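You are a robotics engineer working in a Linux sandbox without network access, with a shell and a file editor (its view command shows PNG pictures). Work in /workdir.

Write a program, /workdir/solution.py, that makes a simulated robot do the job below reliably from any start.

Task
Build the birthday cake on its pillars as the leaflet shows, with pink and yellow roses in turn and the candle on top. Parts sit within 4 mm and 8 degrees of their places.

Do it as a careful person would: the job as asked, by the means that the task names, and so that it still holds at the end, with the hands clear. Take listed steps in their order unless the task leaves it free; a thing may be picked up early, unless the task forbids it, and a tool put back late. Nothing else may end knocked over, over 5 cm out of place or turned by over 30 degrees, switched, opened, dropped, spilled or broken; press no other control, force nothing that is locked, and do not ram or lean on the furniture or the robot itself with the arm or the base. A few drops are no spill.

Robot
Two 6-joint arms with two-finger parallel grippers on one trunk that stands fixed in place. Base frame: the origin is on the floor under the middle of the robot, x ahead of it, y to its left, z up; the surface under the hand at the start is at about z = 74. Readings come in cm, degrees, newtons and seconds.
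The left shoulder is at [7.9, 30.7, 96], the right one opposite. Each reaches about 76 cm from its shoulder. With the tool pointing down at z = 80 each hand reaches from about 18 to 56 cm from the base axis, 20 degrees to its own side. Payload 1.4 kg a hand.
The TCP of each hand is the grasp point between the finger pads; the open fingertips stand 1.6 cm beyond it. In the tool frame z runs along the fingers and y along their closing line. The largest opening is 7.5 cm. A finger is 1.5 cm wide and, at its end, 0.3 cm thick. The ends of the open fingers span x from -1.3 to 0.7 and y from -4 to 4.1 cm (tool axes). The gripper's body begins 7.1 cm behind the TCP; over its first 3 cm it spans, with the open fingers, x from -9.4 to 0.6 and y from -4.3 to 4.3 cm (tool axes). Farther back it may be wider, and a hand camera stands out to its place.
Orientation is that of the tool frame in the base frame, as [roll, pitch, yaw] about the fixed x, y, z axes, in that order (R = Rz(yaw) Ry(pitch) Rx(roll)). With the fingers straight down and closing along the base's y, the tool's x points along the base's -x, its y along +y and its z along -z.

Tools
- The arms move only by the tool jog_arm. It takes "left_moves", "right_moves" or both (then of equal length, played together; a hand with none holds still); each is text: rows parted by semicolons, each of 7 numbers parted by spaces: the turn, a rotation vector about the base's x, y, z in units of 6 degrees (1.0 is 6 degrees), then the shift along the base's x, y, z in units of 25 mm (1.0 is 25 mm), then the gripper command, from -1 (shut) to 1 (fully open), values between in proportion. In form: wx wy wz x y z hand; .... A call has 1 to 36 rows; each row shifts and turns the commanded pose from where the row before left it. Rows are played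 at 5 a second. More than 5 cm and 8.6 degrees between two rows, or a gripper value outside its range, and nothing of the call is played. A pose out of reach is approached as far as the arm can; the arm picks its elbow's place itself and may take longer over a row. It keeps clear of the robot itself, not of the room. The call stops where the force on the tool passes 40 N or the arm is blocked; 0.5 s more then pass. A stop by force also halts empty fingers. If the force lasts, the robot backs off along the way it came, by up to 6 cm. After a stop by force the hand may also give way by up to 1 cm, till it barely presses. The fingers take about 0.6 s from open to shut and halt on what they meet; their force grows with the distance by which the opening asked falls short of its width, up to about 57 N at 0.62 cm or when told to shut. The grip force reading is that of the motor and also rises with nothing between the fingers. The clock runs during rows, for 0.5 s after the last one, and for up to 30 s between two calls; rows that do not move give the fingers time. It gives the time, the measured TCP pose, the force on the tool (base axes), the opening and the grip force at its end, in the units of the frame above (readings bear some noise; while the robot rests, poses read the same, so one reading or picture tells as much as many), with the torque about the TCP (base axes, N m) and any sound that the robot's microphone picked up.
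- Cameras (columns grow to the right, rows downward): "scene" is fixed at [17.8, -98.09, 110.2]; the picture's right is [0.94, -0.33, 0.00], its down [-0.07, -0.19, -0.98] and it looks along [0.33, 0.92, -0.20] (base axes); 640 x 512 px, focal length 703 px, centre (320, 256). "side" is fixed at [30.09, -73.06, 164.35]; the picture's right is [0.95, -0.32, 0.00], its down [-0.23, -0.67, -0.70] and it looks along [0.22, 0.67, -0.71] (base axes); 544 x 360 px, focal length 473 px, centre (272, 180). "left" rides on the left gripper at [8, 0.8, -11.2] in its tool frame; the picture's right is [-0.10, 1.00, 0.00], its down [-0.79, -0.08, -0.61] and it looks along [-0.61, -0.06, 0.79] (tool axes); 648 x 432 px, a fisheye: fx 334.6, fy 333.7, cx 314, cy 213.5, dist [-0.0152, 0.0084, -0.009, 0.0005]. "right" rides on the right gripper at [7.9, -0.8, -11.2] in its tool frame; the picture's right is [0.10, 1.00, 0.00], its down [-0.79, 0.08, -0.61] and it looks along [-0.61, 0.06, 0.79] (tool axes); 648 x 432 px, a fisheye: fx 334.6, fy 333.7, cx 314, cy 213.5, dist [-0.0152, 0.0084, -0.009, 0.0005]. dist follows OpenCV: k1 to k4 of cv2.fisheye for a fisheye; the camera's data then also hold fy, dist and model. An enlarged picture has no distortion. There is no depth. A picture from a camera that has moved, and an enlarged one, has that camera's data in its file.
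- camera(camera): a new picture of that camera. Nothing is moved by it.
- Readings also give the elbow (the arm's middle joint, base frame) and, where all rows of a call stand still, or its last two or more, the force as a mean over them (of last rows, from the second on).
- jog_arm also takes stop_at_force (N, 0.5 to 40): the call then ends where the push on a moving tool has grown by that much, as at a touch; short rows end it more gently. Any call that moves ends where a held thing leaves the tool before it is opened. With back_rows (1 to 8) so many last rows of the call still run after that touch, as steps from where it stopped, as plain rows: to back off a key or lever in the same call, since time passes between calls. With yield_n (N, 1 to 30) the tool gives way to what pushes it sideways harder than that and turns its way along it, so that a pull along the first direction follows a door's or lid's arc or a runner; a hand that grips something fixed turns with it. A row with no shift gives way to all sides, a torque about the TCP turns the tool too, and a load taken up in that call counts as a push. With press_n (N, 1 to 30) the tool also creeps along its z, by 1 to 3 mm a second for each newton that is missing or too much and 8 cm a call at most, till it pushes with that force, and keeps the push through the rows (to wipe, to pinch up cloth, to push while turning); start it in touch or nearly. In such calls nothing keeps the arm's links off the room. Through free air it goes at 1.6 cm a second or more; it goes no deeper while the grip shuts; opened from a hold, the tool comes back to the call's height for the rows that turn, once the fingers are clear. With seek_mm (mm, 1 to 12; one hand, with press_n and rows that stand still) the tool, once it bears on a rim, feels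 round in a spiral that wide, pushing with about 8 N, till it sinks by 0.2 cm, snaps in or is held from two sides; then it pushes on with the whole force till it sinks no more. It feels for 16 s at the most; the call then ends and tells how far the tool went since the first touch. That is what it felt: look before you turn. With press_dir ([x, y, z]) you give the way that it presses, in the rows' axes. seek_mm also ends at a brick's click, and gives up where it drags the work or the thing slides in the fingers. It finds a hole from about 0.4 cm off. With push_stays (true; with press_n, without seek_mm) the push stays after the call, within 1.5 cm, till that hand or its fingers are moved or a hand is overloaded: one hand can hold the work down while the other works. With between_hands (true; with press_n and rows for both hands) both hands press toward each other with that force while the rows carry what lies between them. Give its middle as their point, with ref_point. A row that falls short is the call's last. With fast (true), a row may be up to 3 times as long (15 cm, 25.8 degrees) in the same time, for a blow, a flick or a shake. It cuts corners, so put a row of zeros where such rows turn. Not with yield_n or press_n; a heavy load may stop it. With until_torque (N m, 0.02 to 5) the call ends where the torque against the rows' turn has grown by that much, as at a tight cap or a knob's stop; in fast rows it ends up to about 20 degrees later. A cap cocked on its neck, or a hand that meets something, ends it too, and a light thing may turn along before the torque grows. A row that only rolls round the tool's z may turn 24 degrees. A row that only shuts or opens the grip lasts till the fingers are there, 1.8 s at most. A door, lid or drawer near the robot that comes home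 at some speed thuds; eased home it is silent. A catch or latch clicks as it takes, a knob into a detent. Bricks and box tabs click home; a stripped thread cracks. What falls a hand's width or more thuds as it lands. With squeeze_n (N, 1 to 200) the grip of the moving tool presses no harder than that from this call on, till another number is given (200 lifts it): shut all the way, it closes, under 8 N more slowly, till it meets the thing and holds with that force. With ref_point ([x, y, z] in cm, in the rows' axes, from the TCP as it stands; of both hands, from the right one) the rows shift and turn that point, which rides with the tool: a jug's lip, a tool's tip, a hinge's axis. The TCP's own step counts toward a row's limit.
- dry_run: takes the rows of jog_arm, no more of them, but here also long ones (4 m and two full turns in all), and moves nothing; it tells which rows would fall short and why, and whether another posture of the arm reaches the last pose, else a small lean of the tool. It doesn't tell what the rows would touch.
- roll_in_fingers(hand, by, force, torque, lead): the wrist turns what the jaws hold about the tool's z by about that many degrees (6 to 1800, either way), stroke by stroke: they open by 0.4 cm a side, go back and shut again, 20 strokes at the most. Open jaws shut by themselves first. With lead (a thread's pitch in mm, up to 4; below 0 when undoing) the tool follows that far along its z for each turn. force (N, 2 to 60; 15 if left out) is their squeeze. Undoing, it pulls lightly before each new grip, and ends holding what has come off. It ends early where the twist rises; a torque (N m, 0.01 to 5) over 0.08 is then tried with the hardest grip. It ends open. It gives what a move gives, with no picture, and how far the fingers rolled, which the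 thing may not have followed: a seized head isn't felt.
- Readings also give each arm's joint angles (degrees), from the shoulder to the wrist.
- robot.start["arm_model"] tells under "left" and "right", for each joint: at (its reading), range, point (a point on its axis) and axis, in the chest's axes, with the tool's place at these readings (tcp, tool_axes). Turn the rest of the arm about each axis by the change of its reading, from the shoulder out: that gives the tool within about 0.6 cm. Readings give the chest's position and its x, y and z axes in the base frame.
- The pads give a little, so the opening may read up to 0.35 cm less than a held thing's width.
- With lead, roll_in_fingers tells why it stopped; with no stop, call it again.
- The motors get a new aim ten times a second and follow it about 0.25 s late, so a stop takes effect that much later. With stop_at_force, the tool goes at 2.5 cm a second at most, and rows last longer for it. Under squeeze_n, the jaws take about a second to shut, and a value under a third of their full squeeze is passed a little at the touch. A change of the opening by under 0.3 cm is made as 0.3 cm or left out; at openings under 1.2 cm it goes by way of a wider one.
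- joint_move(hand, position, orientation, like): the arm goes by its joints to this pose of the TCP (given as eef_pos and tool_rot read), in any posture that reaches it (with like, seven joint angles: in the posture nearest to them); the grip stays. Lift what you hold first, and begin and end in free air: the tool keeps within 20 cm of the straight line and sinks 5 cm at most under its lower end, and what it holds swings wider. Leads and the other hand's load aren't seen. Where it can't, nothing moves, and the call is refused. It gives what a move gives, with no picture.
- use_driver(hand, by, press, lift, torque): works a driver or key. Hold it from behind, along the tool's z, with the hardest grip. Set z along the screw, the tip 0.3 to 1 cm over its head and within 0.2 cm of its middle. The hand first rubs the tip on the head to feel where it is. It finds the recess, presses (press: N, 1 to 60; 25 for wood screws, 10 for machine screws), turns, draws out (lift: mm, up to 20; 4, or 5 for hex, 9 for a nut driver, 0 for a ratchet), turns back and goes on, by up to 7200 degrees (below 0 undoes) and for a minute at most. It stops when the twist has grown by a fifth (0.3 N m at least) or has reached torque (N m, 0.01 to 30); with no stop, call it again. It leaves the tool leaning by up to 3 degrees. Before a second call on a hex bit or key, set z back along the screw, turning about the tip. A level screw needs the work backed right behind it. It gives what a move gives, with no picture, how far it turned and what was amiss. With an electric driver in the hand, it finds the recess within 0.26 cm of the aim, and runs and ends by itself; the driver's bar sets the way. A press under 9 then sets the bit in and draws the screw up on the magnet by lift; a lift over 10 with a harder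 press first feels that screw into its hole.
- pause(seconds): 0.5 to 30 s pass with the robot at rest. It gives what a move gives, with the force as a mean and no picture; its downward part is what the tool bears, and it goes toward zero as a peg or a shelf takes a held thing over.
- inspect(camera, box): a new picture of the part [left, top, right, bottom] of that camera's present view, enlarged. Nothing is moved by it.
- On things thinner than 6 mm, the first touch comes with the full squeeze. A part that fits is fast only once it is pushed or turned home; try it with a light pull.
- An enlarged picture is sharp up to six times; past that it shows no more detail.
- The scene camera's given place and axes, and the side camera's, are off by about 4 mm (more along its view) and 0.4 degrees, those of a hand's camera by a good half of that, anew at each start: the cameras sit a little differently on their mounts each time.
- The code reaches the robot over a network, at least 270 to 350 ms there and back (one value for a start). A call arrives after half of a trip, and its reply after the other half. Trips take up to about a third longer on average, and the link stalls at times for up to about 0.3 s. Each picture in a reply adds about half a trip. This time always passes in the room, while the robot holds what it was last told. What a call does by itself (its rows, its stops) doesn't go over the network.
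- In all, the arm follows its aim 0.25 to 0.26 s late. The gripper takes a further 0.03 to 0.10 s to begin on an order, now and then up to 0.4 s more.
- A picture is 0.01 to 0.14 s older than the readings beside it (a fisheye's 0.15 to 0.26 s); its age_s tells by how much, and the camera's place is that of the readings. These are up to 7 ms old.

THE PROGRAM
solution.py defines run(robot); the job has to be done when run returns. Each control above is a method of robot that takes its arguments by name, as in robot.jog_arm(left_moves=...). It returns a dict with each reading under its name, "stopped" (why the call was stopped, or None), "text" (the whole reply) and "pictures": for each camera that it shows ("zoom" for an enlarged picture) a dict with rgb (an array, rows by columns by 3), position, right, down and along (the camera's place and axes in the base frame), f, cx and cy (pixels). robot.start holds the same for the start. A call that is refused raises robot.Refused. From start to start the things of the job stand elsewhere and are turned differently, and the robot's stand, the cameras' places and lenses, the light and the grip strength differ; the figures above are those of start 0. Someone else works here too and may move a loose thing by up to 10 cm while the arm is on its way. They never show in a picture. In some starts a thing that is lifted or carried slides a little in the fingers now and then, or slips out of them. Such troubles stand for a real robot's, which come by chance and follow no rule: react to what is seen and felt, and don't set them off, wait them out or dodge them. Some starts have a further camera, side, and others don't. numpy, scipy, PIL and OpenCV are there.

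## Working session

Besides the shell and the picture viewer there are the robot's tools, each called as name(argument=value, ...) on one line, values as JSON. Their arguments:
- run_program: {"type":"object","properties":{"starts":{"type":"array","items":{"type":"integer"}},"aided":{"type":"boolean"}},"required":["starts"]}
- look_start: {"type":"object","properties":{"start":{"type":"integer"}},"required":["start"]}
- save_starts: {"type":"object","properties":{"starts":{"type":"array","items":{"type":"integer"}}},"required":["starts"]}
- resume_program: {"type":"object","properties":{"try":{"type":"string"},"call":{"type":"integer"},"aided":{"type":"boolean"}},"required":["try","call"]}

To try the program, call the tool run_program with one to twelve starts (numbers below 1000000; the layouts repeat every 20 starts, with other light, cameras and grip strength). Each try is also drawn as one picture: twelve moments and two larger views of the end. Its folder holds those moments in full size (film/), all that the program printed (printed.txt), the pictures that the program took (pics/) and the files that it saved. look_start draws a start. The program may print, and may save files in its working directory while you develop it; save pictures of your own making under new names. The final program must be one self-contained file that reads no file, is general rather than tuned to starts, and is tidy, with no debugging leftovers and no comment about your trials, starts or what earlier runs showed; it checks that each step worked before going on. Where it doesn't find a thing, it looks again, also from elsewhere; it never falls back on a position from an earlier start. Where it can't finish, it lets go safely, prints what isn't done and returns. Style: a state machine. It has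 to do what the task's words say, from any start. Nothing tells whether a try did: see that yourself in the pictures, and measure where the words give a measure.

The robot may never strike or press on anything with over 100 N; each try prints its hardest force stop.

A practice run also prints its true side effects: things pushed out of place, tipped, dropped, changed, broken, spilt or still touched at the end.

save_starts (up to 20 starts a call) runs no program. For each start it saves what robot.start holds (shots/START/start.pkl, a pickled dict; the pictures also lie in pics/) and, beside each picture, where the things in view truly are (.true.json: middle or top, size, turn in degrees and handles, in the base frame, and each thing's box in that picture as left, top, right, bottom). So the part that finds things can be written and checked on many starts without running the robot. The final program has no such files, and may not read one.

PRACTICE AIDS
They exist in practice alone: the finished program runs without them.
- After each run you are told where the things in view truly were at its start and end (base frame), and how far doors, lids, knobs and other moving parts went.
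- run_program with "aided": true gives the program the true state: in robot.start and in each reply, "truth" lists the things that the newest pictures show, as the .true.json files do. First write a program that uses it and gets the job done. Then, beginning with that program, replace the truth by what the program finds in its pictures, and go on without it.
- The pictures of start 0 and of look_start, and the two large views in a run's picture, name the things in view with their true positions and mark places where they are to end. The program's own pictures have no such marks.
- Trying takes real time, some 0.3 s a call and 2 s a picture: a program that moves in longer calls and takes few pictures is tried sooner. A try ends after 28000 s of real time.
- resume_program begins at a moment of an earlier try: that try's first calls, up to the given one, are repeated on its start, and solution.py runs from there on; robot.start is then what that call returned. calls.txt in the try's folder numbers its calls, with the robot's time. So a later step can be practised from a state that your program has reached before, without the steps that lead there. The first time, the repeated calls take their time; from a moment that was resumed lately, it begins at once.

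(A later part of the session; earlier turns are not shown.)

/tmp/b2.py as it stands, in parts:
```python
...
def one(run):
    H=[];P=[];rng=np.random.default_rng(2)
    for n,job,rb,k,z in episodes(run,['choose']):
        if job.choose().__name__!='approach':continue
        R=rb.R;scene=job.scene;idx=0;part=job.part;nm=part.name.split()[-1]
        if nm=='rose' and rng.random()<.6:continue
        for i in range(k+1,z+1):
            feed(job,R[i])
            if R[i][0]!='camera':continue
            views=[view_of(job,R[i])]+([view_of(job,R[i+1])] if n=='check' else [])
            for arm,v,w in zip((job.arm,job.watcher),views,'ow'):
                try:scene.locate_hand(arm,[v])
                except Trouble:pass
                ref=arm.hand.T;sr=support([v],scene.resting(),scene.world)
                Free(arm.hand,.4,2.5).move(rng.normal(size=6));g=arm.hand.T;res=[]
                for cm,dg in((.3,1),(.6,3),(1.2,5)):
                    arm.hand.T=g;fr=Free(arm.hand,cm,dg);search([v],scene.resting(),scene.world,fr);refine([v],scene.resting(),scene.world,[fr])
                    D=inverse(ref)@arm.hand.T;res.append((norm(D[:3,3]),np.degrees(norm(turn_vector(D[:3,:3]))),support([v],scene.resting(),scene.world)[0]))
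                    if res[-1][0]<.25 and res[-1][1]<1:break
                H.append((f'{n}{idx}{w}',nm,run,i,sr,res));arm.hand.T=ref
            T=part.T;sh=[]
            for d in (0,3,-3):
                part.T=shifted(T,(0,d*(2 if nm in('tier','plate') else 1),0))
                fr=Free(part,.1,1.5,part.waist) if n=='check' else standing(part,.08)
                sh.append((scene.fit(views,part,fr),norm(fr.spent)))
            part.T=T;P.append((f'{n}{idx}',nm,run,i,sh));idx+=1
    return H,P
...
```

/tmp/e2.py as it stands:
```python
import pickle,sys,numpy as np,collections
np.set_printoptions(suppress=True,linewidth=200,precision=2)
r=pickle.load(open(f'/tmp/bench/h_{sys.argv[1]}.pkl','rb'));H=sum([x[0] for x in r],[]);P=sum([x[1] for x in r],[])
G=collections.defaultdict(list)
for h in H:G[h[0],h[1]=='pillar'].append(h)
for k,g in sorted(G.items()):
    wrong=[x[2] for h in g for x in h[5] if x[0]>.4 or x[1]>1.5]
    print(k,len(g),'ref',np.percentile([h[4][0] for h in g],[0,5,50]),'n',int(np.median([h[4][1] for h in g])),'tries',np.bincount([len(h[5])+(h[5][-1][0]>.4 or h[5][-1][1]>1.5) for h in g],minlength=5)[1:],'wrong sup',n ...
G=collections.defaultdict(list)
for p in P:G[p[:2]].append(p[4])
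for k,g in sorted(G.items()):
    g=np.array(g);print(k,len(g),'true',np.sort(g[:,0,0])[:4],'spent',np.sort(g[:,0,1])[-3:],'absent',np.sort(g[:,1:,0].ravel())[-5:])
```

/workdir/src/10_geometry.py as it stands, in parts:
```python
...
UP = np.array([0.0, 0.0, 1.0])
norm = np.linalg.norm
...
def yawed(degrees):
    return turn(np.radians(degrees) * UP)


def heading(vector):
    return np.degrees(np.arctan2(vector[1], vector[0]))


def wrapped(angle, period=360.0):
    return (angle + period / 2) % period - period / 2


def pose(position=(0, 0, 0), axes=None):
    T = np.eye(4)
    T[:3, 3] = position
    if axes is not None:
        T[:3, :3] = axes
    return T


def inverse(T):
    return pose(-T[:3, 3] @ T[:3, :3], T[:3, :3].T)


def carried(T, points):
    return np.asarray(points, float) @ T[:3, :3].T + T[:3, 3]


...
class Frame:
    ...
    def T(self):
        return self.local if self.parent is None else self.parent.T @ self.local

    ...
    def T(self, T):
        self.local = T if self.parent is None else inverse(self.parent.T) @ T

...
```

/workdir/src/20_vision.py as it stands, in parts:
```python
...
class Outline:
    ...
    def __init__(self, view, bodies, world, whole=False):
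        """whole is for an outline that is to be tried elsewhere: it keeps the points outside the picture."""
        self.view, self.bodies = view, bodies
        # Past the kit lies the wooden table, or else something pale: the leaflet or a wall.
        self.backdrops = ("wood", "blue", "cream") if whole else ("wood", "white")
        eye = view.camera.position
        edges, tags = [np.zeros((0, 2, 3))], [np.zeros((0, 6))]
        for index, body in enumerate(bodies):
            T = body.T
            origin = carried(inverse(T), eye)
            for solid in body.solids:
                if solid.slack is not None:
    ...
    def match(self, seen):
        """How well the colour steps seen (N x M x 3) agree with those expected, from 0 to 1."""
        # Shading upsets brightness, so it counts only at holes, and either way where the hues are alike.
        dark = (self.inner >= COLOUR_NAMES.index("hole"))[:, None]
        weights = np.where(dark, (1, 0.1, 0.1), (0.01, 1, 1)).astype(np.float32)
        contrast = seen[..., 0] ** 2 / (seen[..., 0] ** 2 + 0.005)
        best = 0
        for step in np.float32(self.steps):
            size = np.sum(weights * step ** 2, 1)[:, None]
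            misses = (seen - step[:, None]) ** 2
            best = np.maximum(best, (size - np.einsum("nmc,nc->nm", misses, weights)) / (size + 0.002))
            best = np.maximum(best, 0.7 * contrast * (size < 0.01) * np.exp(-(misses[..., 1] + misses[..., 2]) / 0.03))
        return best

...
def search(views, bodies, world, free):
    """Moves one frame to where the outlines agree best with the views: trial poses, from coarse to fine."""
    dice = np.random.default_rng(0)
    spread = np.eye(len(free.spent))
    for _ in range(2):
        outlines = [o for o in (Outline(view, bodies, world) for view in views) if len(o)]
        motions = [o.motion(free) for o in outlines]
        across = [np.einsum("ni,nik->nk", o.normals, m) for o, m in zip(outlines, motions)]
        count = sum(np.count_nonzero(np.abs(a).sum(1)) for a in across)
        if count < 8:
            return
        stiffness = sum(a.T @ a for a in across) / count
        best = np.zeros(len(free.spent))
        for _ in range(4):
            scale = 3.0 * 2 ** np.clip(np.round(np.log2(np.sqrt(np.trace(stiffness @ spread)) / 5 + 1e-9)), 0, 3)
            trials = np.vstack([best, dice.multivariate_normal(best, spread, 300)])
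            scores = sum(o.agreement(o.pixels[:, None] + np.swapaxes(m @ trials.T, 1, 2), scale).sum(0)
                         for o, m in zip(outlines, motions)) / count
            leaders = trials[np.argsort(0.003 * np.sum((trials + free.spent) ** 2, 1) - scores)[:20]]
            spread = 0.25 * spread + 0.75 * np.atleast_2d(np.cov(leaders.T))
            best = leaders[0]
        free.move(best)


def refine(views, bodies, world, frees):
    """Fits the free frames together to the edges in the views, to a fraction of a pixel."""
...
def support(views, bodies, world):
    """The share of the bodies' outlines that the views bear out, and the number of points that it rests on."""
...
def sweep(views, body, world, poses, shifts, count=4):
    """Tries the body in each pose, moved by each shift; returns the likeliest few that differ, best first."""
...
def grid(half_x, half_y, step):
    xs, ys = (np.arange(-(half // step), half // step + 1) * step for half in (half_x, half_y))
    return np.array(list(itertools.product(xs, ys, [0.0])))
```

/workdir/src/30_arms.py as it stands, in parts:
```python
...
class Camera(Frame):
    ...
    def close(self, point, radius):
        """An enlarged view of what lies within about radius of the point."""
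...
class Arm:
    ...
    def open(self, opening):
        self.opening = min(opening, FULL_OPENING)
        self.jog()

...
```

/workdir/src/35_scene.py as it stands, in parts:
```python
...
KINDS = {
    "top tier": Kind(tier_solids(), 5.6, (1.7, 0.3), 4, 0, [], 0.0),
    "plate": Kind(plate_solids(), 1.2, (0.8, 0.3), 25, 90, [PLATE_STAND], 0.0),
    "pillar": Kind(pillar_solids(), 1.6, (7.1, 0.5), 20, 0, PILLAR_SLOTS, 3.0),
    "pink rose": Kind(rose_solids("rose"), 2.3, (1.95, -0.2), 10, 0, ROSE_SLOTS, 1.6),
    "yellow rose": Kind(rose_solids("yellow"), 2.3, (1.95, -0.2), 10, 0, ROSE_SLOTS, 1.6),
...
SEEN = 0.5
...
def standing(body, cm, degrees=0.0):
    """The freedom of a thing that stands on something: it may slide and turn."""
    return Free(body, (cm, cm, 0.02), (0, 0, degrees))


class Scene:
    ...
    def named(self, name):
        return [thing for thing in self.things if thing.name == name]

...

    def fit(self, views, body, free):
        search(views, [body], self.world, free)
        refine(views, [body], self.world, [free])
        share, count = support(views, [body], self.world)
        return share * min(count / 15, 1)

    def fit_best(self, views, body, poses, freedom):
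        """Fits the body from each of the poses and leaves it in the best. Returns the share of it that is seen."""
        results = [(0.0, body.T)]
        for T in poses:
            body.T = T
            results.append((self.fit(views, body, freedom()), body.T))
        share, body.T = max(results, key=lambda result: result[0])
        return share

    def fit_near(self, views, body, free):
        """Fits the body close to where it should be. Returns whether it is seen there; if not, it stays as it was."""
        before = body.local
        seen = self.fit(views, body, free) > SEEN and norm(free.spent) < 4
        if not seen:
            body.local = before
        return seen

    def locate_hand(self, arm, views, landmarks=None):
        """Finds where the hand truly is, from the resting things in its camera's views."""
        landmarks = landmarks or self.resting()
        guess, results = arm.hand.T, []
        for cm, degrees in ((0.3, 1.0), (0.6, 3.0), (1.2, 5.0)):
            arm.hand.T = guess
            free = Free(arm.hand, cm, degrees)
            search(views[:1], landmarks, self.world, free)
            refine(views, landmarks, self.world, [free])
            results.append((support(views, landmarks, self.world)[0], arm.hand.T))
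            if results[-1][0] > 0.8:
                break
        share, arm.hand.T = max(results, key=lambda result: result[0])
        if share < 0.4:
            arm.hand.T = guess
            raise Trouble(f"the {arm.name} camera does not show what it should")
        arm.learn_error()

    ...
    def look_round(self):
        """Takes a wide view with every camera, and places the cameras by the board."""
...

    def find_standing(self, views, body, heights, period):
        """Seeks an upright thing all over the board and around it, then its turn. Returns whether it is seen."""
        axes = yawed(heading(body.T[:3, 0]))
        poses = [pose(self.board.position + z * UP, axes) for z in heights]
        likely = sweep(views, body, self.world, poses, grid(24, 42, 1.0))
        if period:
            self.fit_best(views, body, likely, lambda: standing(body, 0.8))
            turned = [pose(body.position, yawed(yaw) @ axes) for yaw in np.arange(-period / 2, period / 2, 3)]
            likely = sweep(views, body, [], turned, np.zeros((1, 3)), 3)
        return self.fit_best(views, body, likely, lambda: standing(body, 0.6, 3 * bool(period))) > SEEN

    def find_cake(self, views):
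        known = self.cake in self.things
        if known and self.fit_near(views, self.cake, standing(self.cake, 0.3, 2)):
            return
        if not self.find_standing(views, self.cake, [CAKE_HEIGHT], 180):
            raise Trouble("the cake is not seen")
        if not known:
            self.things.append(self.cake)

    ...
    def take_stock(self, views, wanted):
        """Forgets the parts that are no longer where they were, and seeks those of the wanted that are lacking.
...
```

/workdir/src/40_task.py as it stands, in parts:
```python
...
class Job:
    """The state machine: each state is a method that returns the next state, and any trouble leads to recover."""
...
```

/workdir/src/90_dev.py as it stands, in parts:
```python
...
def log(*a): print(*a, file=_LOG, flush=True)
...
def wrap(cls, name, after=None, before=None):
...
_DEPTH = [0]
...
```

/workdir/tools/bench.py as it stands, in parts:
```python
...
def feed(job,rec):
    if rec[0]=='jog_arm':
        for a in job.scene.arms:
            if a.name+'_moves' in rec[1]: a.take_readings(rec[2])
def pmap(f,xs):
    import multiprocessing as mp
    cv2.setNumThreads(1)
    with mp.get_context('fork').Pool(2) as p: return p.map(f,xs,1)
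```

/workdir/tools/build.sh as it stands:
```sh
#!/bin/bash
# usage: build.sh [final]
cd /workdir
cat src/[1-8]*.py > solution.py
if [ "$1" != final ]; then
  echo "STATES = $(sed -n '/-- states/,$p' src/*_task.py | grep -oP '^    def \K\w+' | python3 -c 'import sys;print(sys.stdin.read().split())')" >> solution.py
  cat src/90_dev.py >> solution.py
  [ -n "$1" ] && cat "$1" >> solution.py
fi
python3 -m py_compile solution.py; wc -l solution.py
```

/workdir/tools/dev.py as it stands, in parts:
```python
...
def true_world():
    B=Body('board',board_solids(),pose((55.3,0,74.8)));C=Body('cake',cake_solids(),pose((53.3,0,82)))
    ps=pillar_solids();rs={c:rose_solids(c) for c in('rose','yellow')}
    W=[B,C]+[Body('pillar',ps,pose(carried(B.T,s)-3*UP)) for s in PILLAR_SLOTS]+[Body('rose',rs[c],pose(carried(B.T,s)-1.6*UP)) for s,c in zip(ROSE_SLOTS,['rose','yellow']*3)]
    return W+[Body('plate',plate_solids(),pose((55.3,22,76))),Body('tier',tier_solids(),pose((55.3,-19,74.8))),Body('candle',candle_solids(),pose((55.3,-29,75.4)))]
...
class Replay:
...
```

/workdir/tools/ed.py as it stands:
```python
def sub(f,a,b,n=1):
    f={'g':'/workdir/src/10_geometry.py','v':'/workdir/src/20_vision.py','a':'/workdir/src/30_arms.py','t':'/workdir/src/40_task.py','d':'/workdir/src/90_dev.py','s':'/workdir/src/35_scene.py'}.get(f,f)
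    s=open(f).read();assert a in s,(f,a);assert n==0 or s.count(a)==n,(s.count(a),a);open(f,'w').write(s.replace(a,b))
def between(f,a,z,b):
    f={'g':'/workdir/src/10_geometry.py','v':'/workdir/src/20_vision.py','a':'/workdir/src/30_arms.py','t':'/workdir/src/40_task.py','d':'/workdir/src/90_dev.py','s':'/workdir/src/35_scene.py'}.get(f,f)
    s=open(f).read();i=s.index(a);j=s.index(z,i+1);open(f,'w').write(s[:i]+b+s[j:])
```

run_program(starts=[0,1,2,3,4,5,6,7,8,9,13,19], aided=true)

```text
start 0: the program ran to its end; ended at 23 s after 18 calls; force stops 0; side effects: none; picture: runs/011_start0/film.png
truly, at the start (base frame, cm): cake pillar middle [65.3, 23.0, 80.4], turned -90.0 degrees; cake pillar middle [65.3, 29.0, 80.4], turned -90.0 degrees; cake pillar middle [65.3, -29.0, 80.4], turned -90.0 degrees; cake pillar middle [65.3, -23.0, 80.4], turned -90.0 degrees; pink sugar rose middle [45.3, 16.0, 76.8], turned -90.0 degrees; yellow sugar rose middle [45.3, 22.5, 76.8], turned -90.0 degrees; pink sugar rose middle [45.3, -22.5, 76.8], turned -90.0 degrees; yellow sugar rose middle [45.3, -16.0, 76.8], turned -90.0 degrees; pink sugar rose middle [45.3, 29.0, 76.8], turned -90.0 degrees; yellow sugar rose middle [45.3, -29.0, 76.8], turned -90.0 degrees; tier plate middle [55.3, 22.0, 77.5], turned -90.0 degrees; pink top tier middle [55.3, -19.0, 77.0], turned -90.0 degrees; blue candle middle [55.3, -29.0, 78.5], turned -90.0 degrees
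truly, at the end (base frame, cm): cake pillar middle [65.3, 23.0, 80.4], turned -90.0 degrees; cake pillar middle [65.3, 29.0, 80.4], turned -90.0 degrees; cake pillar middle [65.3, -29.0, 80.4], turned -90.0 degrees; cake pillar middle [65.3, -23.0, 80.4], turned -90.0 degrees; pink sugar rose middle [45.3, 16.0, 76.8], turned -90.0 degrees; yellow sugar rose middle [45.3, 22.5, 76.8], turned -90.0 degrees; pink sugar rose middle [45.3, -22.5, 76.8], turned -90.0 degrees; yellow sugar rose middle [45.3, -16.0, 76.8], turned -90.0 degrees; pink sugar rose middle [45.3, 29.0, 76.8], turned -90.0 degrees; yellow sugar rose middle [45.3, -29.0, 76.8], turned -90.0 degrees; tier plate middle [55.3, 22.0, 77.5], turned -90.0 degrees; pink top tier middle [55.3, -19.0, 77.0], turned -90.0 degrees; blue candle middle [55.3, -29.0, 78.5], turned -90.0 degrees; iced cake middle [53.3, 0.0, 78.4], turned -90.0 degrees; blue work board middle [55.3, 0.0, 75.9], turned -90.0 degrees

start 1: the program ran to its end; ended at 22 s after 18 calls; force stops 0; side effects: none; picture: runs/011_start1/film.png
truly, at the start (base frame, cm): cake pillar middle [65.3, 23.0, 80.4], turned -90.0 degrees; cake pillar middle [65.3, 29.0, 80.4], turned -90.0 degrees; cake pillar middle [65.3, -29.0, 80.4], turned -90.0 degrees; cake pillar middle [65.3, -23.0, 80.4], turned -90.0 degrees; pink sugar rose middle [45.3, 16.0, 76.8], turned -90.0 degrees; yellow sugar rose middle [45.3, 22.5, 76.8], turned -90.0 degrees; pink sugar rose middle [45.3, -22.5, 76.8], turned -90.0 degrees; yellow sugar rose middle [45.3, -16.0, 76.8], turned -90.0 degrees; pink sugar rose middle [45.3, 29.0, 76.8], turned -90.0 degrees; yellow sugar rose middle [45.3, -29.0, 76.8], turned -90.0 degrees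; tier plate middle [55.3, 22.0, 77.5], turned -90.0 degrees; pink top tier middle [55.3, -19.0, 77.0], turned -90.0 degrees; blue candle middle [55.3, -29.0, 78.5], turned -90.0 degrees; iced cake middle [53.3, 0.0, 78.4], turned -90.0 degrees; blue work board middle [55.3, 0.0, 75.9], turned -90.0 degrees
truly, at the end (base frame, cm): cake pillar middle [65.3, 23.0, 80.4], turned -90.0 degrees; cake pillar middle [65.3, 29.0, 80.4], turned -90.0 degrees; cake pillar middle [65.3, -29.0, 80.4], turned -90.0 degrees; cake pillar middle [65.3, -23.0, 80.4], turned -90.0 degrees; pink sugar rose middle [45.3, 16.0, 76.8], turned -90.0 degrees; yellow sugar rose middle [45.3, 22.5, 76.8], turned -90.0 degrees; pink sugar rose middle [45.3, -22.5, 76.8], turned -90.0 degrees; yellow sugar rose middle [45.3, -16.0, 76.8], turned -90.0 degrees; pink sugar rose middle [45.3, 29.0, 76.8], turned -90.0 degrees; yellow sugar rose middle [45.3, -29.0, 76.8], turned -90.0 degrees; tier plate middle [55.3, 22.0, 77.5], turned -90.0 degrees; pink top tier middle [55.3, -19.0, 77.0], turned -90.0 degrees; blue candle middle [55.3, -29.0, 78.5], turned -90.0 degrees; iced cake middle [53.3, 0.0, 78.4], turned -90.0 degrees; blue work board middle [55.3, 0.0, 75.9], turned -90.0 degrees

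start 2: the program ran to its end; ended at 23 s after 18 calls; force stops 0; side effects: none; picture: runs/011_start2/film.png
truly, at the start (base frame, cm): cake pillar middle [65.3, 23.0, 80.4], turned -90.0 degrees; cake pillar middle [65.3, 29.0, 80.4], turned -90.0 degrees; cake pillar middle [65.3, -29.0, 80.4], turned -90.0 degrees; cake pillar middle [65.3, -23.0, 80.4], turned -90.0 degrees; pink sugar rose middle [45.3, 16.0, 76.8], turned -90.0 degrees; yellow sugar rose middle [45.3, 22.5, 76.8], turned -90.0 degrees; pink sugar rose middle [45.3, -22.5, 76.8], turned -90.0 degrees; yellow sugar rose middle [45.3, -16.0, 76.8], turned -90.0 degrees; pink sugar rose middle [45.3, 29.0, 76.8], turned -90.0 degrees; yellow sugar rose middle [45.3, -29.0, 76.8], turned -90.0 degrees; tier plate middle [55.3, 22.0, 77.5], turned -90.0 degrees; pink top tier middle [55.3, -19.0, 77.0], turned -90.0 degrees; blue candle middle [55.3, -29.0, 78.5], turned -90.0 degrees; iced cake middle [53.3, 0.0, 78.4], turned -90.0 degrees; blue work board middle [55.3, 0.0, 75.9], turned -90.0 degrees
truly, at the end (base frame, cm): cake pillar middle [65.3, 23.0, 80.4], turned -90.0 degrees; cake pillar middle [65.3, 29.0, 80.4], turned -90.0 degrees; cake pillar middle [65.3, -29.0, 80.4], turned -90.0 degrees; cake pillar middle [65.3, -23.0, 80.4], turned -90.0 degrees; pink sugar rose middle [45.3, 16.0, 76.8], turned -90.0 degrees; yellow sugar rose middle [45.3, 22.5, 76.8], turned -90.0 degrees; pink sugar rose middle [45.3, -22.5, 76.8], turned -90.0 degrees; yellow sugar rose middle [45.3, -16.0, 76.8], turned -90.0 degrees; pink sugar rose middle [45.3, 29.0, 76.8], turned -90.0 degrees; yellow sugar rose middle [45.3, -29.0, 76.8], turned -90.0 degrees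; tier plate middle [55.3, 22.0, 77.5], turned -90.0 degrees; pink top tier middle [55.3, -19.0, 77.0], turned -90.0 degrees; blue candle middle [55.3, -29.0, 78.5], turned -90.0 degrees; iced cake middle [53.3, 0.0, 78.4], turned -90.0 degrees; blue work board middle [55.3, 0.0, 75.9], turned -90.0 degrees

start 3: the program ran to its end; ended at 22 s after 18 calls; force stops 0; side effects: none; picture: runs/011_start3/film.png
truly, at the start (base frame, cm): cake pillar middle [65.3, 23.0, 80.4], turned -90.0 degrees; cake pillar middle [65.3, 29.0, 80.4], turned -90.0 degrees; cake pillar middle [65.3, -29.0, 80.4], turned -90.0 degrees; cake pillar middle [65.3, -23.0, 80.4], turned -90.0 degrees; pink sugar rose middle [45.3, 16.0, 76.8], turned -90.0 degrees; yellow sugar rose middle [45.3, 22.5, 76.8], turned -90.0 degrees; pink sugar rose middle [45.3, -22.5, 76.8], turned -90.0 degrees; yellow sugar rose middle [45.3, -16.0, 76.8], turned -90.0 degrees; pink sugar rose middle [45.3, 29.0, 76.8], turned -90.0 degrees; yellow sugar rose middle [45.3, -29.0, 76.8], turned -90.0 degrees; tier plate middle [55.3, 22.0, 77.5], turned -90.0 degrees; pink top tier middle [55.3, -19.0, 77.0], turned -90.0 degrees; blue candle middle [55.3, -29.0, 78.5], turned -90.0 degrees; iced cake middle [53.3, 0.0, 78.4], turned -90.0 degrees; blue work board middle [55.3, 0.0, 75.9], turned -90.0 degrees
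truly, at the end (base frame, cm): cake pillar middle [65.3, 23.0, 80.4], turned -90.0 degrees; cake pillar middle [65.3, 29.0, 80.4], turned -90.0 degrees; cake pillar middle [65.3, -29.0, 80.4], turned -90.0 degrees; cake pillar middle [65.3, -23.0, 80.4], turned -90.0 degrees; pink sugar rose middle [45.3, 16.0, 76.8], turned -90.0 degrees; yellow sugar rose middle [45.3, 22.5, 76.8], turned -90.0 degrees; pink sugar rose middle [45.3, -22.5, 76.8], turned -90.0 degrees; yellow sugar rose middle [45.3, -16.0, 76.8], turned -90.0 degrees; pink sugar rose middle [45.3, 29.0, 76.8], turned -90.0 degrees; yellow sugar rose middle [45.3, -29.0, 76.8], turned -90.0 degrees; tier plate middle [55.3, 22.0, 77.5], turned -90.0 degrees; pink top tier middle [55.3, -19.0, 77.0], turned -90.0 degrees; blue candle middle [55.3, -29.0, 78.5], turned -90.0 degrees; iced cake middle [53.3, 0.0, 78.4], turned -90.0 degrees; blue work board middle [55.3, 0.0, 75.9], turned -90.0 degrees

start 4: the program ran to its end; ended at 22 s after 18 calls; force stops 0; side effects: none; picture: runs/011_start4/film.png
truly, at the start (base frame, cm): cake pillar middle [65.3, 23.0, 80.4], turned -90.0 degrees; cake pillar middle [65.3, 29.0, 80.4], turned -90.0 degrees; cake pillar middle [65.3, -29.0, 80.4], turned -90.0 degrees; cake pillar middle [65.3, -23.0, 80.4], turned -90.0 degrees; pink sugar rose middle [45.3, 16.0, 76.8], turned -90.0 degrees; yellow sugar rose middle [45.3, 22.5, 76.8], turned -90.0 degrees; pink sugar rose middle [45.3, -22.5, 76.8], turned -90.0 degrees; yellow sugar rose middle [45.3, -16.0, 76.8], turned -90.0 degrees; pink sugar rose middle [45.3, 29.0, 76.8], turned -90.0 degrees; yellow sugar rose middle [45.3, -29.0, 76.8], turned -90.0 degrees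; tier plate middle [55.3, 22.0, 77.5], turned -90.0 degrees; pink top tier middle [55.3, -19.0, 77.0], turned -90.0 degrees; blue candle middle [55.3, -29.0, 78.5], turned -90.0 degrees; iced cake middle [53.3, 0.0, 78.4], turned -90.0 degrees; blue work board middle [55.3, 0.0, 75.9], turned -90.0 degrees
truly, at the end (base frame, cm): cake pillar middle [65.3, 23.0, 80.4], turned -90.0 degrees; cake pillar middle [65.3, 29.0, 80.4], turned -90.0 degrees; cake pillar middle [65.3, -29.0, 80.4], turned -90.0 degrees; cake pillar middle [65.3, -23.0, 80.4], turned -90.0 degrees; pink sugar rose middle [45.3, 16.0, 76.8], turned -90.0 degrees; yellow sugar rose middle [45.3, 22.5, 76.8], turned -90.0 degrees; pink sugar rose middle [45.3, -22.5, 76.8], turned -90.0 degrees; yellow sugar rose middle [45.3, -16.0, 76.8], turned -90.0 degrees; pink sugar rose middle [45.3, 29.0, 76.8], turned -90.0 degrees; yellow sugar rose middle [45.3, -29.0, 76.8], turned -90.0 degrees; tier plate middle [55.3, 22.0, 77.5], turned -90.0 degrees; pink top tier middle [55.3, -19.0, 77.0], turned -90.0 degrees; blue candle middle [55.3, -29.0, 78.5], turned -90.0 degrees; iced cake middle [53.3, 0.0, 78.4], turned -90.0 degrees; blue work board middle [55.3, 0.0, 75.9], turned -90.0 degrees

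start 5: the program ran to its end; ended at 22 s after 18 calls; force stops 0; side effects: none; picture: runs/011_start5/film.png
truly, at the start (base frame, cm): cake pillar middle [65.3, 23.0, 80.4], turned -90.0 degrees; cake pillar middle [65.3, 29.0, 80.4], turned -90.0 degrees; cake pillar middle [65.3, -29.0, 80.4], turned -90.0 degrees; cake pillar middle [65.3, -23.0, 80.4], turned -90.0 degrees; pink sugar rose middle [45.3, 16.0, 76.8], turned -90.0 degrees; yellow sugar rose middle [45.3, 22.5, 76.8], turned -90.0 degrees; pink sugar rose middle [45.3, -22.5, 76.8], turned -90.0 degrees; yellow sugar rose middle [45.3, -16.0, 76.8], turned -90.0 degrees; pink sugar rose middle [45.3, 29.0, 76.8], turned -90.0 degrees; yellow sugar rose middle [45.3, -29.0, 76.8], turned -90.0 degrees; tier plate middle [55.3, 22.0, 77.5], turned -90.0 degrees; pink top tier middle [55.3, -19.0, 77.0], turned -90.0 degrees; blue candle middle [55.3, -29.0, 78.5], turned -90.0 degrees; iced cake middle [53.3, 0.0, 78.4], turned -90.0 degrees; blue work board middle [55.3, 0.0, 75.9], turned -90.0 degrees
truly, at the end (base frame, cm): cake pillar middle [65.3, 23.0, 80.4], turned -90.0 degrees; cake pillar middle [65.3, 29.0, 80.4], turned -90.0 degrees; cake pillar middle [65.3, -29.0, 80.4], turned -90.0 degrees; cake pillar middle [65.3, -23.0, 80.4], turned -90.0 degrees; pink sugar rose middle [45.3, 16.0, 76.8], turned -90.0 degrees; yellow sugar rose middle [45.3, 22.5, 76.8], turned -90.0 degrees; pink sugar rose middle [45.3, -22.5, 76.8], turned -90.0 degrees; yellow sugar rose middle [45.3, -16.0, 76.8], turned -90.0 degrees; pink sugar rose middle [45.3, 29.0, 76.8], turned -90.0 degrees; yellow sugar rose middle [45.3, -29.0, 76.8], turned -90.0 degrees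; tier plate middle [55.3, 22.0, 77.5], turned -90.0 degrees; pink top tier middle [55.3, -19.0, 77.0], turned -90.0 degrees; blue candle middle [55.3, -29.0, 78.5], turned -90.0 degrees; iced cake middle [53.3, 0.0, 78.4], turned -90.0 degrees; blue work board middle [55.3, 0.0, 75.9], turned -90.0 degrees

start 6: the program ran to its end; ended at 24 s after 18 calls; force stops 0; side effects: none; picture: runs/011_start6/film.png
truly, at the start (base frame, cm): cake pillar middle [65.3, 23.0, 80.4], turned -90.0 degrees; cake pillar middle [65.3, 29.0, 80.4], turned -90.0 degrees; cake pillar middle [65.3, -29.0, 80.4], turned -90.0 degrees; cake pillar middle [65.3, -23.0, 80.4], turned -90.0 degrees; pink sugar rose middle [45.3, 16.0, 76.8], turned -90.0 degrees; yellow sugar rose middle [45.3, 22.5, 76.8], turned -90.0 degrees; pink sugar rose middle [45.3, -22.5, 76.8], turned -90.0 degrees; yellow sugar rose middle [45.3, -16.0, 76.8], turned -90.0 degrees; pink sugar rose middle [45.3, 29.0, 76.8], turned -90.0 degrees; yellow sugar rose middle [45.3, -29.0, 76.8], turned -90.0 degrees; tier plate middle [55.3, 22.0, 77.5], turned -90.0 degrees; pink top tier middle [55.3, -19.0, 77.0], turned -90.0 degrees; blue candle middle [55.3, -29.0, 78.5], turned -90.0 degrees; iced cake middle [53.3, 0.0, 78.4], turned -90.0 degrees; blue work board middle [55.3, 0.0, 75.9], turned -90.0 degrees
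truly, at the end (base frame, cm): cake pillar middle [65.3, 23.0, 80.4], turned -90.0 degrees; cake pillar middle [65.3, 29.0, 80.4], turned -90.0 degrees; cake pillar middle [65.3, -29.0, 80.4], turned -90.0 degrees; cake pillar middle [65.3, -23.0, 80.4], turned -90.0 degrees; pink sugar rose middle [45.3, 16.0, 76.8], turned -90.0 degrees; yellow sugar rose middle [45.3, 22.5, 76.8], turned -90.0 degrees; pink sugar rose middle [45.3, -22.5, 76.8], turned -90.0 degrees; yellow sugar rose middle [45.3, -16.0, 76.8], turned -90.0 degrees; pink sugar rose middle [45.3, 29.0, 76.8], turned -90.0 degrees; yellow sugar rose middle [45.3, -29.0, 76.8], turned -90.0 degrees; tier plate middle [55.3, 22.0, 77.5], turned -90.0 degrees; pink top tier middle [55.3, -19.0, 77.0], turned -90.0 degrees; blue candle middle [55.3, -29.0, 78.5], turned -90.0 degrees; iced cake middle [53.3, 0.0, 78.4], turned -90.0 degrees; blue work board middle [55.3, 0.0, 75.9], turned -90.0 degrees

start 7: the program ran to its end; ended at 22 s after 18 calls; force stops 0; side effects: none; picture: runs/011_start7/film.png
truly, at the start (base frame, cm): cake pillar middle [65.3, 23.0, 80.4], turned -90.0 degrees; cake pillar middle [65.3, 29.0, 80.4], turned -90.0 degrees; cake pillar middle [65.3, -29.0, 80.4], turned -90.0 degrees; cake pillar middle [65.3, -23.0, 80.4], turned -90.0 degrees; pink sugar rose middle [45.3, 16.0, 76.8], turned -90.0 degrees; yellow sugar rose middle [45.3, 22.5, 76.8], turned -90.0 degrees; pink sugar rose middle [45.3, -22.5, 76.8], turned -90.0 degrees; yellow sugar rose middle [45.3, -16.0, 76.8], turned -90.0 degrees; pink sugar rose middle [45.3, 29.0, 76.8], turned -90.0 degrees; yellow sugar rose middle [45.3, -29.0, 76.8], turned -90.0 degrees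; tier plate middle [55.3, 22.0, 77.5], turned -90.0 degrees; pink top tier middle [55.3, -19.0, 77.0], turned -90.0 degrees; blue candle middle [55.3, -29.0, 78.5], turned -90.0 degrees; iced cake middle [53.3, 0.0, 78.4], turned -90.0 degrees; blue work board middle [55.3, 0.0, 75.9], turned -90.0 degrees
truly, at the end (base frame, cm): cake pillar middle [65.3, 23.0, 80.4], turned -90.0 degrees; cake pillar middle [65.3, 29.0, 80.4], turned -90.0 degrees; cake pillar middle [65.3, -29.0, 80.4], turned -90.0 degrees; cake pillar middle [65.3, -23.0, 80.4], turned -90.0 degrees; pink sugar rose middle [45.3, 16.0, 76.8], turned -90.0 degrees; yellow sugar rose middle [45.3, 22.5, 76.8], turned -90.0 degrees; pink sugar rose middle [45.3, -22.5, 76.8], turned -90.0 degrees; yellow sugar rose middle [45.3, -16.0, 76.8], turned -90.0 degrees; pink sugar rose middle [45.3, 29.0, 76.8], turned -90.0 degrees; yellow sugar rose middle [45.3, -29.0, 76.8], turned -90.0 degrees; tier plate middle [55.3, 22.0, 77.5], turned -90.0 degrees; pink top tier middle [55.3, -19.0, 77.0], turned -90.0 degrees; blue candle middle [55.3, -29.0, 78.5], turned -90.0 degrees; iced cake middle [53.3, 0.0, 78.4], turned -90.0 degrees; blue work board middle [55.3, 0.0, 75.9], turned -90.0 degrees

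start 8: the program ran to its end; ended at 23 s after 18 calls; force stops 0; side effects: none; picture: runs/011_start8/film.png
truly, at the start (base frame, cm): cake pillar middle [65.3, 23.0, 80.4], turned -90.0 degrees; cake pillar middle [65.3, 29.0, 80.4], turned -90.0 degrees; cake pillar middle [65.3, -29.0, 80.4], turned -90.0 degrees; cake pillar middle [65.3, -23.0, 80.4], turned -90.0 degrees; pink sugar rose middle [45.3, 16.0, 76.8], turned -90.0 degrees; yellow sugar rose middle [45.3, 22.5, 76.8], turned -90.0 degrees; pink sugar rose middle [45.3, -22.5, 76.8], turned -90.0 degrees; yellow sugar rose middle [45.3, -16.0, 76.8], turned -90.0 degrees; pink sugar rose middle [45.3, 29.0, 76.8], turned -90.0 degrees; yellow sugar rose middle [45.3, -29.0, 76.8], turned -90.0 degrees; tier plate middle [55.3, 22.0, 77.5], turned -90.0 degrees; pink top tier middle [55.3, -19.0, 77.0], turned -90.0 degrees; blue candle middle [55.3, -29.0, 78.5], turned -90.0 degrees; iced cake middle [53.3, 0.0, 78.4], turned -90.0 degrees; blue work board middle [55.3, 0.0, 75.9], turned -90.0 degrees
truly, at the end (base frame, cm): cake pillar middle [65.3, 23.0, 80.4], turned -90.0 degrees; cake pillar middle [65.3, 29.0, 80.4], turned -90.0 degrees; cake pillar middle [65.3, -29.0, 80.4], turned -90.0 degrees; cake pillar middle [65.3, -23.0, 80.4], turned -90.0 degrees; pink sugar rose middle [45.3, 16.0, 76.8], turned -90.0 degrees; yellow sugar rose middle [45.3, 22.5, 76.8], turned -90.0 degrees; pink sugar rose middle [45.3, -22.5, 76.8], turned -90.0 degrees; yellow sugar rose middle [45.3, -16.0, 76.8], turned -90.0 degrees; pink sugar rose middle [45.3, 29.0, 76.8], turned -90.0 degrees; yellow sugar rose middle [45.3, -29.0, 76.8], turned -90.0 degrees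; tier plate middle [55.3, 22.0, 77.5], turned -90.0 degrees; pink top tier middle [55.3, -19.0, 77.0], turned -90.0 degrees; blue candle middle [55.3, -29.0, 78.5], turned -90.0 degrees; iced cake middle [53.3, 0.0, 78.4], turned -90.0 degrees; blue work board middle [55.3, 0.0, 75.9], turned -90.0 degrees

start 9: the program ran to its end; ended at 23 s after 18 calls; force stops 0; side effects: none; picture: runs/011_start9/film.png
truly, at the start (base frame, cm): cake pillar middle [65.3, 23.0, 80.4], turned -90.0 degrees; cake pillar middle [65.3, 29.0, 80.4], turned -90.0 degrees; cake pillar middle [65.3, -29.0, 80.4], turned -90.0 degrees; cake pillar middle [65.3, -23.0, 80.4], turned -90.0 degrees; pink sugar rose middle [45.3, 16.0, 76.8], turned -90.0 degrees; yellow sugar rose middle [45.3, 22.5, 76.8], turned -90.0 degrees; pink sugar rose middle [45.3, -22.5, 76.8], turned -90.0 degrees; yellow sugar rose middle [45.3, -16.0, 76.8], turned -90.0 degrees; pink sugar rose middle [45.3, 29.0, 76.8], turned -90.0 degrees; yellow sugar rose middle [45.3, -29.0, 76.8], turned -90.0 degrees; tier plate middle [55.3, 22.0, 77.5], turned -90.0 degrees; pink top tier middle [55.3, -19.0, 77.0], turned -90.0 degrees; blue candle middle [55.3, -29.0, 78.5], turned -90.0 degrees; iced cake middle [53.3, 0.0, 78.4], turned -90.0 degrees; blue work board middle [55.3, 0.0, 75.9], turned -90.0 degrees
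truly, at the end (base frame, cm): cake pillar middle [65.3, 23.0, 80.4], turned -90.0 degrees; cake pillar middle [65.3, 29.0, 80.4], turned -90.0 degrees; cake pillar middle [65.3, -29.0, 80.4], turned -90.0 degrees; cake pillar middle [65.3, -23.0, 80.4], turned -90.0 degrees; pink sugar rose middle [45.3, 16.0, 76.8], turned -90.0 degrees; yellow sugar rose middle [45.3, 22.5, 76.8], turned -90.0 degrees; pink sugar rose middle [45.3, -22.5, 76.8], turned -90.0 degrees; yellow sugar rose middle [45.3, -16.0, 76.8], turned -90.0 degrees; pink sugar rose middle [45.3, 29.0, 76.8], turned -90.0 degrees; yellow sugar rose middle [45.3, -29.0, 76.8], turned -90.0 degrees; tier plate middle [55.3, 22.0, 77.5], turned -90.0 degrees; pink top tier middle [55.3, -19.0, 77.0], turned -90.0 degrees; blue candle middle [55.3, -29.0, 78.5], turned -90.0 degrees; iced cake middle [53.3, 0.0, 78.4], turned -90.0 degrees; blue work board middle [55.3, 0.0, 75.9], turned -90.0 degrees

start 13: the program ran to its end; ended at 22 s after 18 calls; force stops 0; side effects: none; picture: runs/011_start13/film.png
truly, at the start (base frame, cm): cake pillar middle [65.3, 23.0, 80.4], turned -90.0 degrees; cake pillar middle [65.3, 29.0, 80.4], turned -90.0 degrees; cake pillar middle [65.3, -29.0, 80.4], turned -90.0 degrees; cake pillar middle [65.3, -23.0, 80.4], turned -90.0 degrees; pink sugar rose middle [45.3, 16.0, 76.8], turned -90.0 degrees; yellow sugar rose middle [45.3, 22.5, 76.8], turned -90.0 degrees; pink sugar rose middle [45.3, -22.5, 76.8], turned -90.0 degrees; yellow sugar rose middle [45.3, -16.0, 76.8], turned -90.0 degrees; pink sugar rose middle [45.3, 29.0, 76.8], turned -90.0 degrees; yellow sugar rose middle [45.3, -29.0, 76.8], turned -90.0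 degrees; tier plate middle [55.3, 22.0, 77.5], turned -90.0 degrees; pink top tier middle [55.3, -19.0, 77.0], turned -90.0 degrees; blue candle middle [55.3, -29.0, 78.5], turned -90.0 degrees; iced cake middle [53.3, 0.0, 78.4], turned -90.0 degrees; blue work board middle [55.3, 0.0, 75.9], turned -90.0 degrees
truly, at the end (base frame, cm): cake pillar middle [65.3, 23.0, 80.4], turned -90.0 degrees; cake pillar middle [65.3, 29.0, 80.4], turned -90.0 degrees; cake pillar middle [65.3, -29.0, 80.4], turned -90.0 degrees; cake pillar middle [65.3, -23.0, 80.4], turned -90.0 degrees; pink sugar rose middle [45.3, 16.0, 76.8], turned -90.0 degrees; yellow sugar rose middle [45.3, 22.5, 76.8], turned -90.0 degrees; pink sugar rose middle [45.3, -22.5, 76.8], turned -90.0 degrees; yellow sugar rose middle [45.3, -16.0, 76.8], turned -90.0 degrees; pink sugar rose middle [45.3, 29.0, 76.8], turned -90.0 degrees; yellow sugar rose middle [45.3, -29.0, 76.8], turned -90.0 degrees; tier plate middle [55.3, 22.0, 77.5], turned -90.0 degrees; pink top tier middle [55.3, -19.0, 77.0], turned -90.0 degrees; blue candle middle [55.3, -29.0, 78.5], turned -90.0 degrees; iced cake middle [53.3, 0.0, 78.4], turned -90.0 degrees; blue work board middle [55.3, 0.0, 75.9], turned -90.0 degrees

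start 19: the program ran to its end; ended at 24 s after 18 calls; force stops 0; side effects: none; picture: runs/011_start19/film.png
truly, at the start (base frame, cm): cake pillar middle [65.3, 23.0, 80.4], turned -90.0 degrees; cake pillar middle [65.3, 29.0, 80.4], turned -90.0 degrees; cake pillar middle [65.3, -29.0, 80.4], turned -90.0 degrees; cake pillar middle [65.3, -23.0, 80.4], turned -90.0 degrees; pink sugar rose middle [45.3, 16.0, 76.8], turned -90.0 degrees; yellow sugar rose middle [45.3, 22.5, 76.8], turned -90.0 degrees; pink sugar rose middle [45.3, -22.5, 76.8], turned -90.0 degrees; yellow sugar rose middle [45.3, -16.0, 76.8], turned -90.0 degrees; pink sugar rose middle [45.3, 29.0, 76.8], turned -90.0 degrees; yellow sugar rose middle [45.3, -29.0, 76.8], turned -90.0 degrees; tier plate middle [55.3, 22.0, 77.5], turned -90.0 degrees; pink top tier middle [55.3, -19.0, 77.0], turned -90.0 degrees; blue candle middle [55.3, -29.0, 78.5], turned -90.0 degrees; iced cake middle [53.3, 0.0, 78.4], turned -90.0 degrees; blue work board middle [55.3, 0.0, 75.9], turned -90.0 degrees
truly, at the end (base frame, cm): cake pillar middle [65.3, 23.0, 80.4], turned -90.0 degrees; cake pillar middle [65.3, 29.0, 80.4], turned -90.0 degrees; cake pillar middle [65.3, -29.0, 80.4], turned -90.0 degrees; cake pillar middle [65.3, -23.0, 80.4], turned -90.0 degrees; pink sugar rose middle [45.3, 16.0, 76.8], turned -90.0 degrees; yellow sugar rose middle [45.3, 22.5, 76.8], turned -90.0 degrees; pink sugar rose middle [45.3, -22.5, 76.8], turned -90.0 degrees; yellow sugar rose middle [45.3, -16.0, 76.8], turned -90.0 degrees; pink sugar rose middle [45.3, 29.0, 76.8], turned -90.0 degrees; yellow sugar rose middle [45.3, -29.0, 76.8], turned -90.0 degrees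; tier plate middle [55.3, 22.0, 77.5], turned -90.0 degrees; pink top tier middle [55.3, -19.0, 77.0], turned -90.0 degrees; blue candle middle [55.3, -29.0, 78.5], turned -90.0 degrees; iced cake middle [53.3, 0.0, 78.4], turned -90.0 degrees; blue work board middle [55.3, 0.0, 75.9], turned -90.0 degrees
```

```bash
cd /workdir && tools/build.sh && cat > /tmp/p.py <<'E'
exec(open('/workdir/tools/ed.py').read())
sub('v','''        self.view, self.bodies = view, bodies
''','''        self.view, self.bodies, self.whole = view, bodies, whole
''')
sub('v','contrast = seen[..., 0] ** 2 / (seen[..., 0] ** 2 + 0.005)','contrast = 0.0 if self.whole else seen[..., 0] ** 2 / (seen[..., 0] ** 2 + 0.005)')
E
python3 /tmp/p.py; cat > tools/b_survey.py <<'E'
# survey from each recorded lookout (run 011), as if it were the first
exec(open('/workdir/tools/bench.py').read())
if len(sys.argv)>2: exec(open(sys.argv[2]).read())
def one(a):
    run,k=a
    rb=Replay(run);job=Job(rb);L=[];sc=job.scene
    n=(len(rb.R)-1)//3;rb.i=k*n+2
    for r in rb.R[1:rb.i+1]:feed(job,r)
    old=sc.fit_best
    def fb(v,b,p,f):
        r=old(v,b,p,f);L.append((b.name,r));return r
    sc.fit_best=fb
    try:views=sc.look_round();ok=sc.take_stock(views,[s.name for s in job.steps])
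    except Trouble as e:return None,f'{run} {k} {e} {L}'
    W=true_world();D=W[0].T@inverse(sc.board.T)
    err=max(min(norm(carried(D,t.position)-w.position) for w in W if w.name==t.name.split()[-1]) for t in sc.things)
    sh=[min([r for q,r in L if q==n and r>SEEN]+[1]) for n in ['board','cake']+list(KINDS)]
    yaw=[heading(sc.cake.T[:3,0]),wrapped(heading(sc.named('plate')[0].T[:3,0]),90) if sc.named('plate') else 99]
    return sh+[err]+yaw,(f'{run} {k} n={len(sc.things)} err {err:.2f} yaw {np.array(yaw)} {np.array(sh)}' if not ok or err>.3 or max(np.abs(yaw))>2 else '')
r=pmap(one,[(os.path.basename(d),int(k)) for d in sorted(glob.glob('/workdir/runs/011_*')) for k in sys.argv[1]])
print('\n'.join(m for _,m in r if m));a=np.array([x for x,_ in r if x]);print(len(a),'of',len(r),['board','cake']+list(KINDS));print(np.percentile(a,[0,10,50,100],axis=0))
E
export OMP_NUM_THREADS=1 OPENBLAS_NUM_THREADS=1; time python3 tools/b_survey.py 012
```

```text
1435 solution.py
011_start0 1 n=15 err 0.13 yaw [89.45  3.63] [0.79 0.78 0.98 0.89 0.75 0.88 0.81 0.93]
011_start0 2 n=15 err 0.12 yaw [-0.11  3.03] [0.79 0.89 0.96 0.86 0.71 0.94 0.83 0.97]
011_start1 1 n=15 err 0.15 yaw [88.76 -6.69] [0.81 0.8  0.94 0.81 0.59 0.98 0.88 0.95]
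011_start13 1 n=15 err 0.11 yaw [88.76 -0.19] [0.89 0.71 0.97 0.91 0.61 0.93 0.93 0.94]
011_start19 1 n=15 err 0.17 yaw [-89.32   1.04] [0.83 0.78 0.9  0.94 0.64 0.89 0.86 0.97]
011_start2 1 n=15 err 0.12 yaw [0.31 6.78] [0.8  0.75 0.93 0.85 0.65 0.93 0.84 0.86]
011_start6 0 n=15 err 0.11 yaw [ 0.7  38.58] [0.85 0.79 0.94 0.9  0.81 0.92 0.92 0.93]
011_start6 1 n=15 err 0.15 yaw [-0.58  8.41] [0.84 0.75 0.95 0.82 0.75 0.79 0.82 0.95]
011_start6 2 n=15 err 0.15 yaw [0.61 5.2 ] [0.84 0.85 0.96 0.88 0.74 0.92 0.85 0.94]
011_start7 0 n=15 err 0.15 yaw [0.42 2.67] [0.8  0.75 0.98 0.91 0.64 0.92 0.9  0.94]
011_start7 1 n=15 err 0.14 yaw [ 88.03 -11.32] [0.79 0.72 1.   0.83 0.67 0.93 0.82 0.9 ]
011_start7 2 n=15 err 0.22 yaw [  0.43 -29.58] [0.79 0.85 0.97 0.82 0.74 0.86 0.89 0.91]
011_start8 1 n=15 err 0.13 yaw [-86.13  -3.97] [0.82 0.67 1.   0.87 0.7  0.92 0.91 0.96]
011_start9 1 n=15 err 0.80 yaw [87.94  0.38] [0.78 0.66 0.92 0.94 0.74 0.93 0.94 0.93]
36 of 36 ['board', 'cake', 'top tier', 'plate', 'pillar', 'pink rose', 'yellow rose', 'candle']
[[  0.78   0.66   0.9    0.81   0.59   0.79   0.78   0.86   0.09 -89.32 -29.58]
 [  0.79   0.72   0.93   0.83   0.62   0.83   0.82   0.9    0.11  -0.47  -2.65]
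 [  0.83   0.8    0.96   0.9    0.73   0.9    0.88   0.94   0.13   0.04   0.3 ]
 [  0.89   0.92   1.     0.98   0.87   0.98   0.95   0.98   0.8   89.45  38.58]]
real	2m11.712s
user	4m18.370s
sys	0m1.082s
```

```bash
cd /workdir && cat > /tmp/p.py <<'E'
exec(open('/workdir/tools/ed.py').read())
between('s','    def find_standing(self','    def find_cake','''    def find_standing(self, views, body, heights, period):
        """Seeks an upright thing all over the board and around it, then its turn in close views.

        Returns whether it is seen.
        """
        axes = yawed(heading(body.T[:3, 0]))
        poses = [pose(self.board.position + z * UP, axes) for z in heights]
        likely = sweep(views, body, self.world, poses, grid(24, 42, 1.0), 6)
        share = self.fit_best(views, body, likely, lambda: standing(body, 0.8))
        if period and share > SEEN / 2:
            views = [arm.camera.close(body.position, 10) for arm in self.arms]
            turned = [pose(body.position, yawed(yaw) @ axes) for yaw in np.arange(-period / 2, period / 2, 2)]
            likely = sweep(views, body, [], turned, grid(0.3, 0.3, 0.3), 3)
            share = self.fit_best(views, body, likely, lambda: standing(body, 0.3, 2))
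        return share > SEEN

''')
between('s','    def fit(self','    def fit_best','''    def fit(self, views, body, free):
        """Fits the body to the views. Returns the share of it that is seen: none, if the fit has strayed too far."""
        search(views, [body], self.world, free)
        refine(views, [body], self.world, [free])
        share, count = support(views, [body], self.world)
        return share * min(count / 15, 1) * (norm(free.spent) < 4)

''')
sub('s','seen = self.fit(views, body, free) > SEEN and norm(free.spent) < 4','seen = self.fit(views, body, free) > SEEN')
sub('v','''            leaders = trials[np.argsort(0.003 * np.sum((trials + free.spent) ** 2, 1) - scores)[:20]]''','''            strayed = norm(trials + free.spent, axis=1)
            leaders = trials[np.argsort(0.003 * strayed ** 2 + np.maximum(strayed - 3.5, 0) - scores)[:20]]''')
sub('s','for cm, degrees in ((0.3, 1.0), (0.6, 3.0), (1.2, 5.0)):','for cm, degrees in ((0.3, 1.0), (0.6, 3.0), (1.0, 5.0)):')
sub('d','''_V = []''','''wrap(Scene, "fit", lambda s, r, views, body, free: _DEPTH[0] and body.name in ("cake", "plate") and log(f"      try {body.name} {body.position} yaw {heading(body.T[:3, 0]):.1f} share {r:.2f}"))
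_V = []''')
E
python3 /tmp/p.py; tools/build.sh; grep -n "2.5 \* grain" src/20_vision.py; sed -i "s/episodes(run,\['choose'\]):/episodes(run,['choose','check']):/; s/if job.choose().__name__!='approach':continue/if n=='choose' and job.choose().__name__!='approach':continue/" /tmp/b2.py; sed -i 's/^    for a in job.scene.arms:\n        k=round/&/' tools/bench.py; export OMP_NUM_THREADS=1 OPENBLAS_NUM_THREADS=1; time python3 /tmp/b2.py v2; python3 /tmp/e2.py v2
```

```text
1443 solution.py
272:        if all(norm(T[:3, 3] - B[:3, 3]) > 2.5 * grain or norm(T[:3, :3] - B[:3, :3]) > 0.6 for B in best):
('check0o', False) 60 ref [0.87 0.89 0.92] n 441 tries [59  1  0  0] wrong sup [0.53]
('check0o', True) 48 ref [0.88 0.89 0.93] n 529 tries [47  1  0  0] wrong sup [0.45]
('check0w', False) 60 ref [0.91 0.92 0.94] n 931 tries [49 11  0  0] wrong sup [0.25 0.43 0.51 0.66 0.67 0.68]
('check0w', True) 48 ref [0.91 0.93 0.95] n 855 tries [46  2  0  0] wrong sup [0.2  0.49]
('choose0o', False) 77 ref [0.82 0.91 0.94] n 569 tries [75  2  0  0] wrong sup [0.39 0.41]
('choose0o', True) 51 ref [0.62 0.81 0.95] n 174 tries [37 12  0  2] wrong sup [0.72 0.76 0.76 0.8  0.8  0.82]
('choose1o', False) 76 ref [0.88 0.89 0.94] n 579 tries [76  0  0  0] wrong sup []
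('choose1o', True) 50 ref [0.79 0.87 0.93] n 271 tries [50  0  0  0] wrong sup []
('check0', 'candle') 12 true [0.97 0.98 0.98 0.98] spent [0.66 0.67 0.81] absent [0.1  0.11 0.11 0.11 0.12]
('check0', 'pillar') 48 true [0.85 0.85 0.87 0.88] spent [0.89 0.97 1.1 ] absent [0.27 0.28 0.29 0.29 0.3 ]
('check0', 'plate') 12 true [0.94 0.94 0.94 0.95] spent [0.59 0.69 0.7 ] absent [0.32 0.32 0.32 0.33 0.35]
('check0', 'rose') 24 true [0.91 0.92 0.92 0.92] spent [0.93 0.93 1.26] absent [0.34 0.37 0.38 0.38 0.44]
('check0', 'tier') 12 true [0.97 0.99 0.99 0.99] spent [0.77 1.04 1.22] absent [0.14 0.17 0.19 0.21 0.22]
('choose0', 'candle') 12 true [0.98 0.98 0.98 0.98] spent [0.26 0.29 0.33] absent [0.12 0.13 0.13 0.14 0.15]
('choose0', 'pillar') 51 true [0.25 0.45 0.5  0.52] spent [0.68 0.96 0.97] absent [0.36 0.37 0.38 0.43 0.48]
('choose0', 'plate') 12 true [0.92 0.94 0.95 0.96] spent [0.46 0.46 0.5 ] absent [0.05 0.06 0.07 0.08 0.1 ]
('choose0', 'rose') 38 true [0.92 0.93 0.94 0.95] spent [0.79 0.86 1.  ] absent [0.03 0.04 0.04 0.05 0.06]
('choose0', 'tier') 15 true [0.   0.97 0.97 0.98] spent [0.5  0.55 0.64] absent [0.08 0.1  0.11 0.11 0.12]
('choose1', 'candle') 12 true [0.98 0.98 1.   1.  ] spent [0.35 0.35 0.37] absent [0.07 0.07 0.07 0.07 0.08]
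('choose1', 'pillar') 50 true [0.52 0.65 0.8  0.83] spent [0.99 1.   1.33] absent [0.31 0.37 0.41 0.42 0.44]
('choose1', 'plate') 12 true [0.94 0.96 0.96 0.96] spent [0.59 0.63 0.63] absent [0.09 0.09 0.09 0.09 0.09]
('choose1', 'rose') 38 true [0.87 0.9  0.92 0.92] spent [1.07 1.11 1.13] absent [0.04 0.04 0.07 0.07 0.08]
('choose1', 'tier') 14 true [0.96 0.99 0.99 0.99] spent [0.78 0.79 0.85] absent [0.08 0.09 0.1  0.12 0.12]
real	4m13.206s
user	8m11.232s
sys	0m1.783s
```

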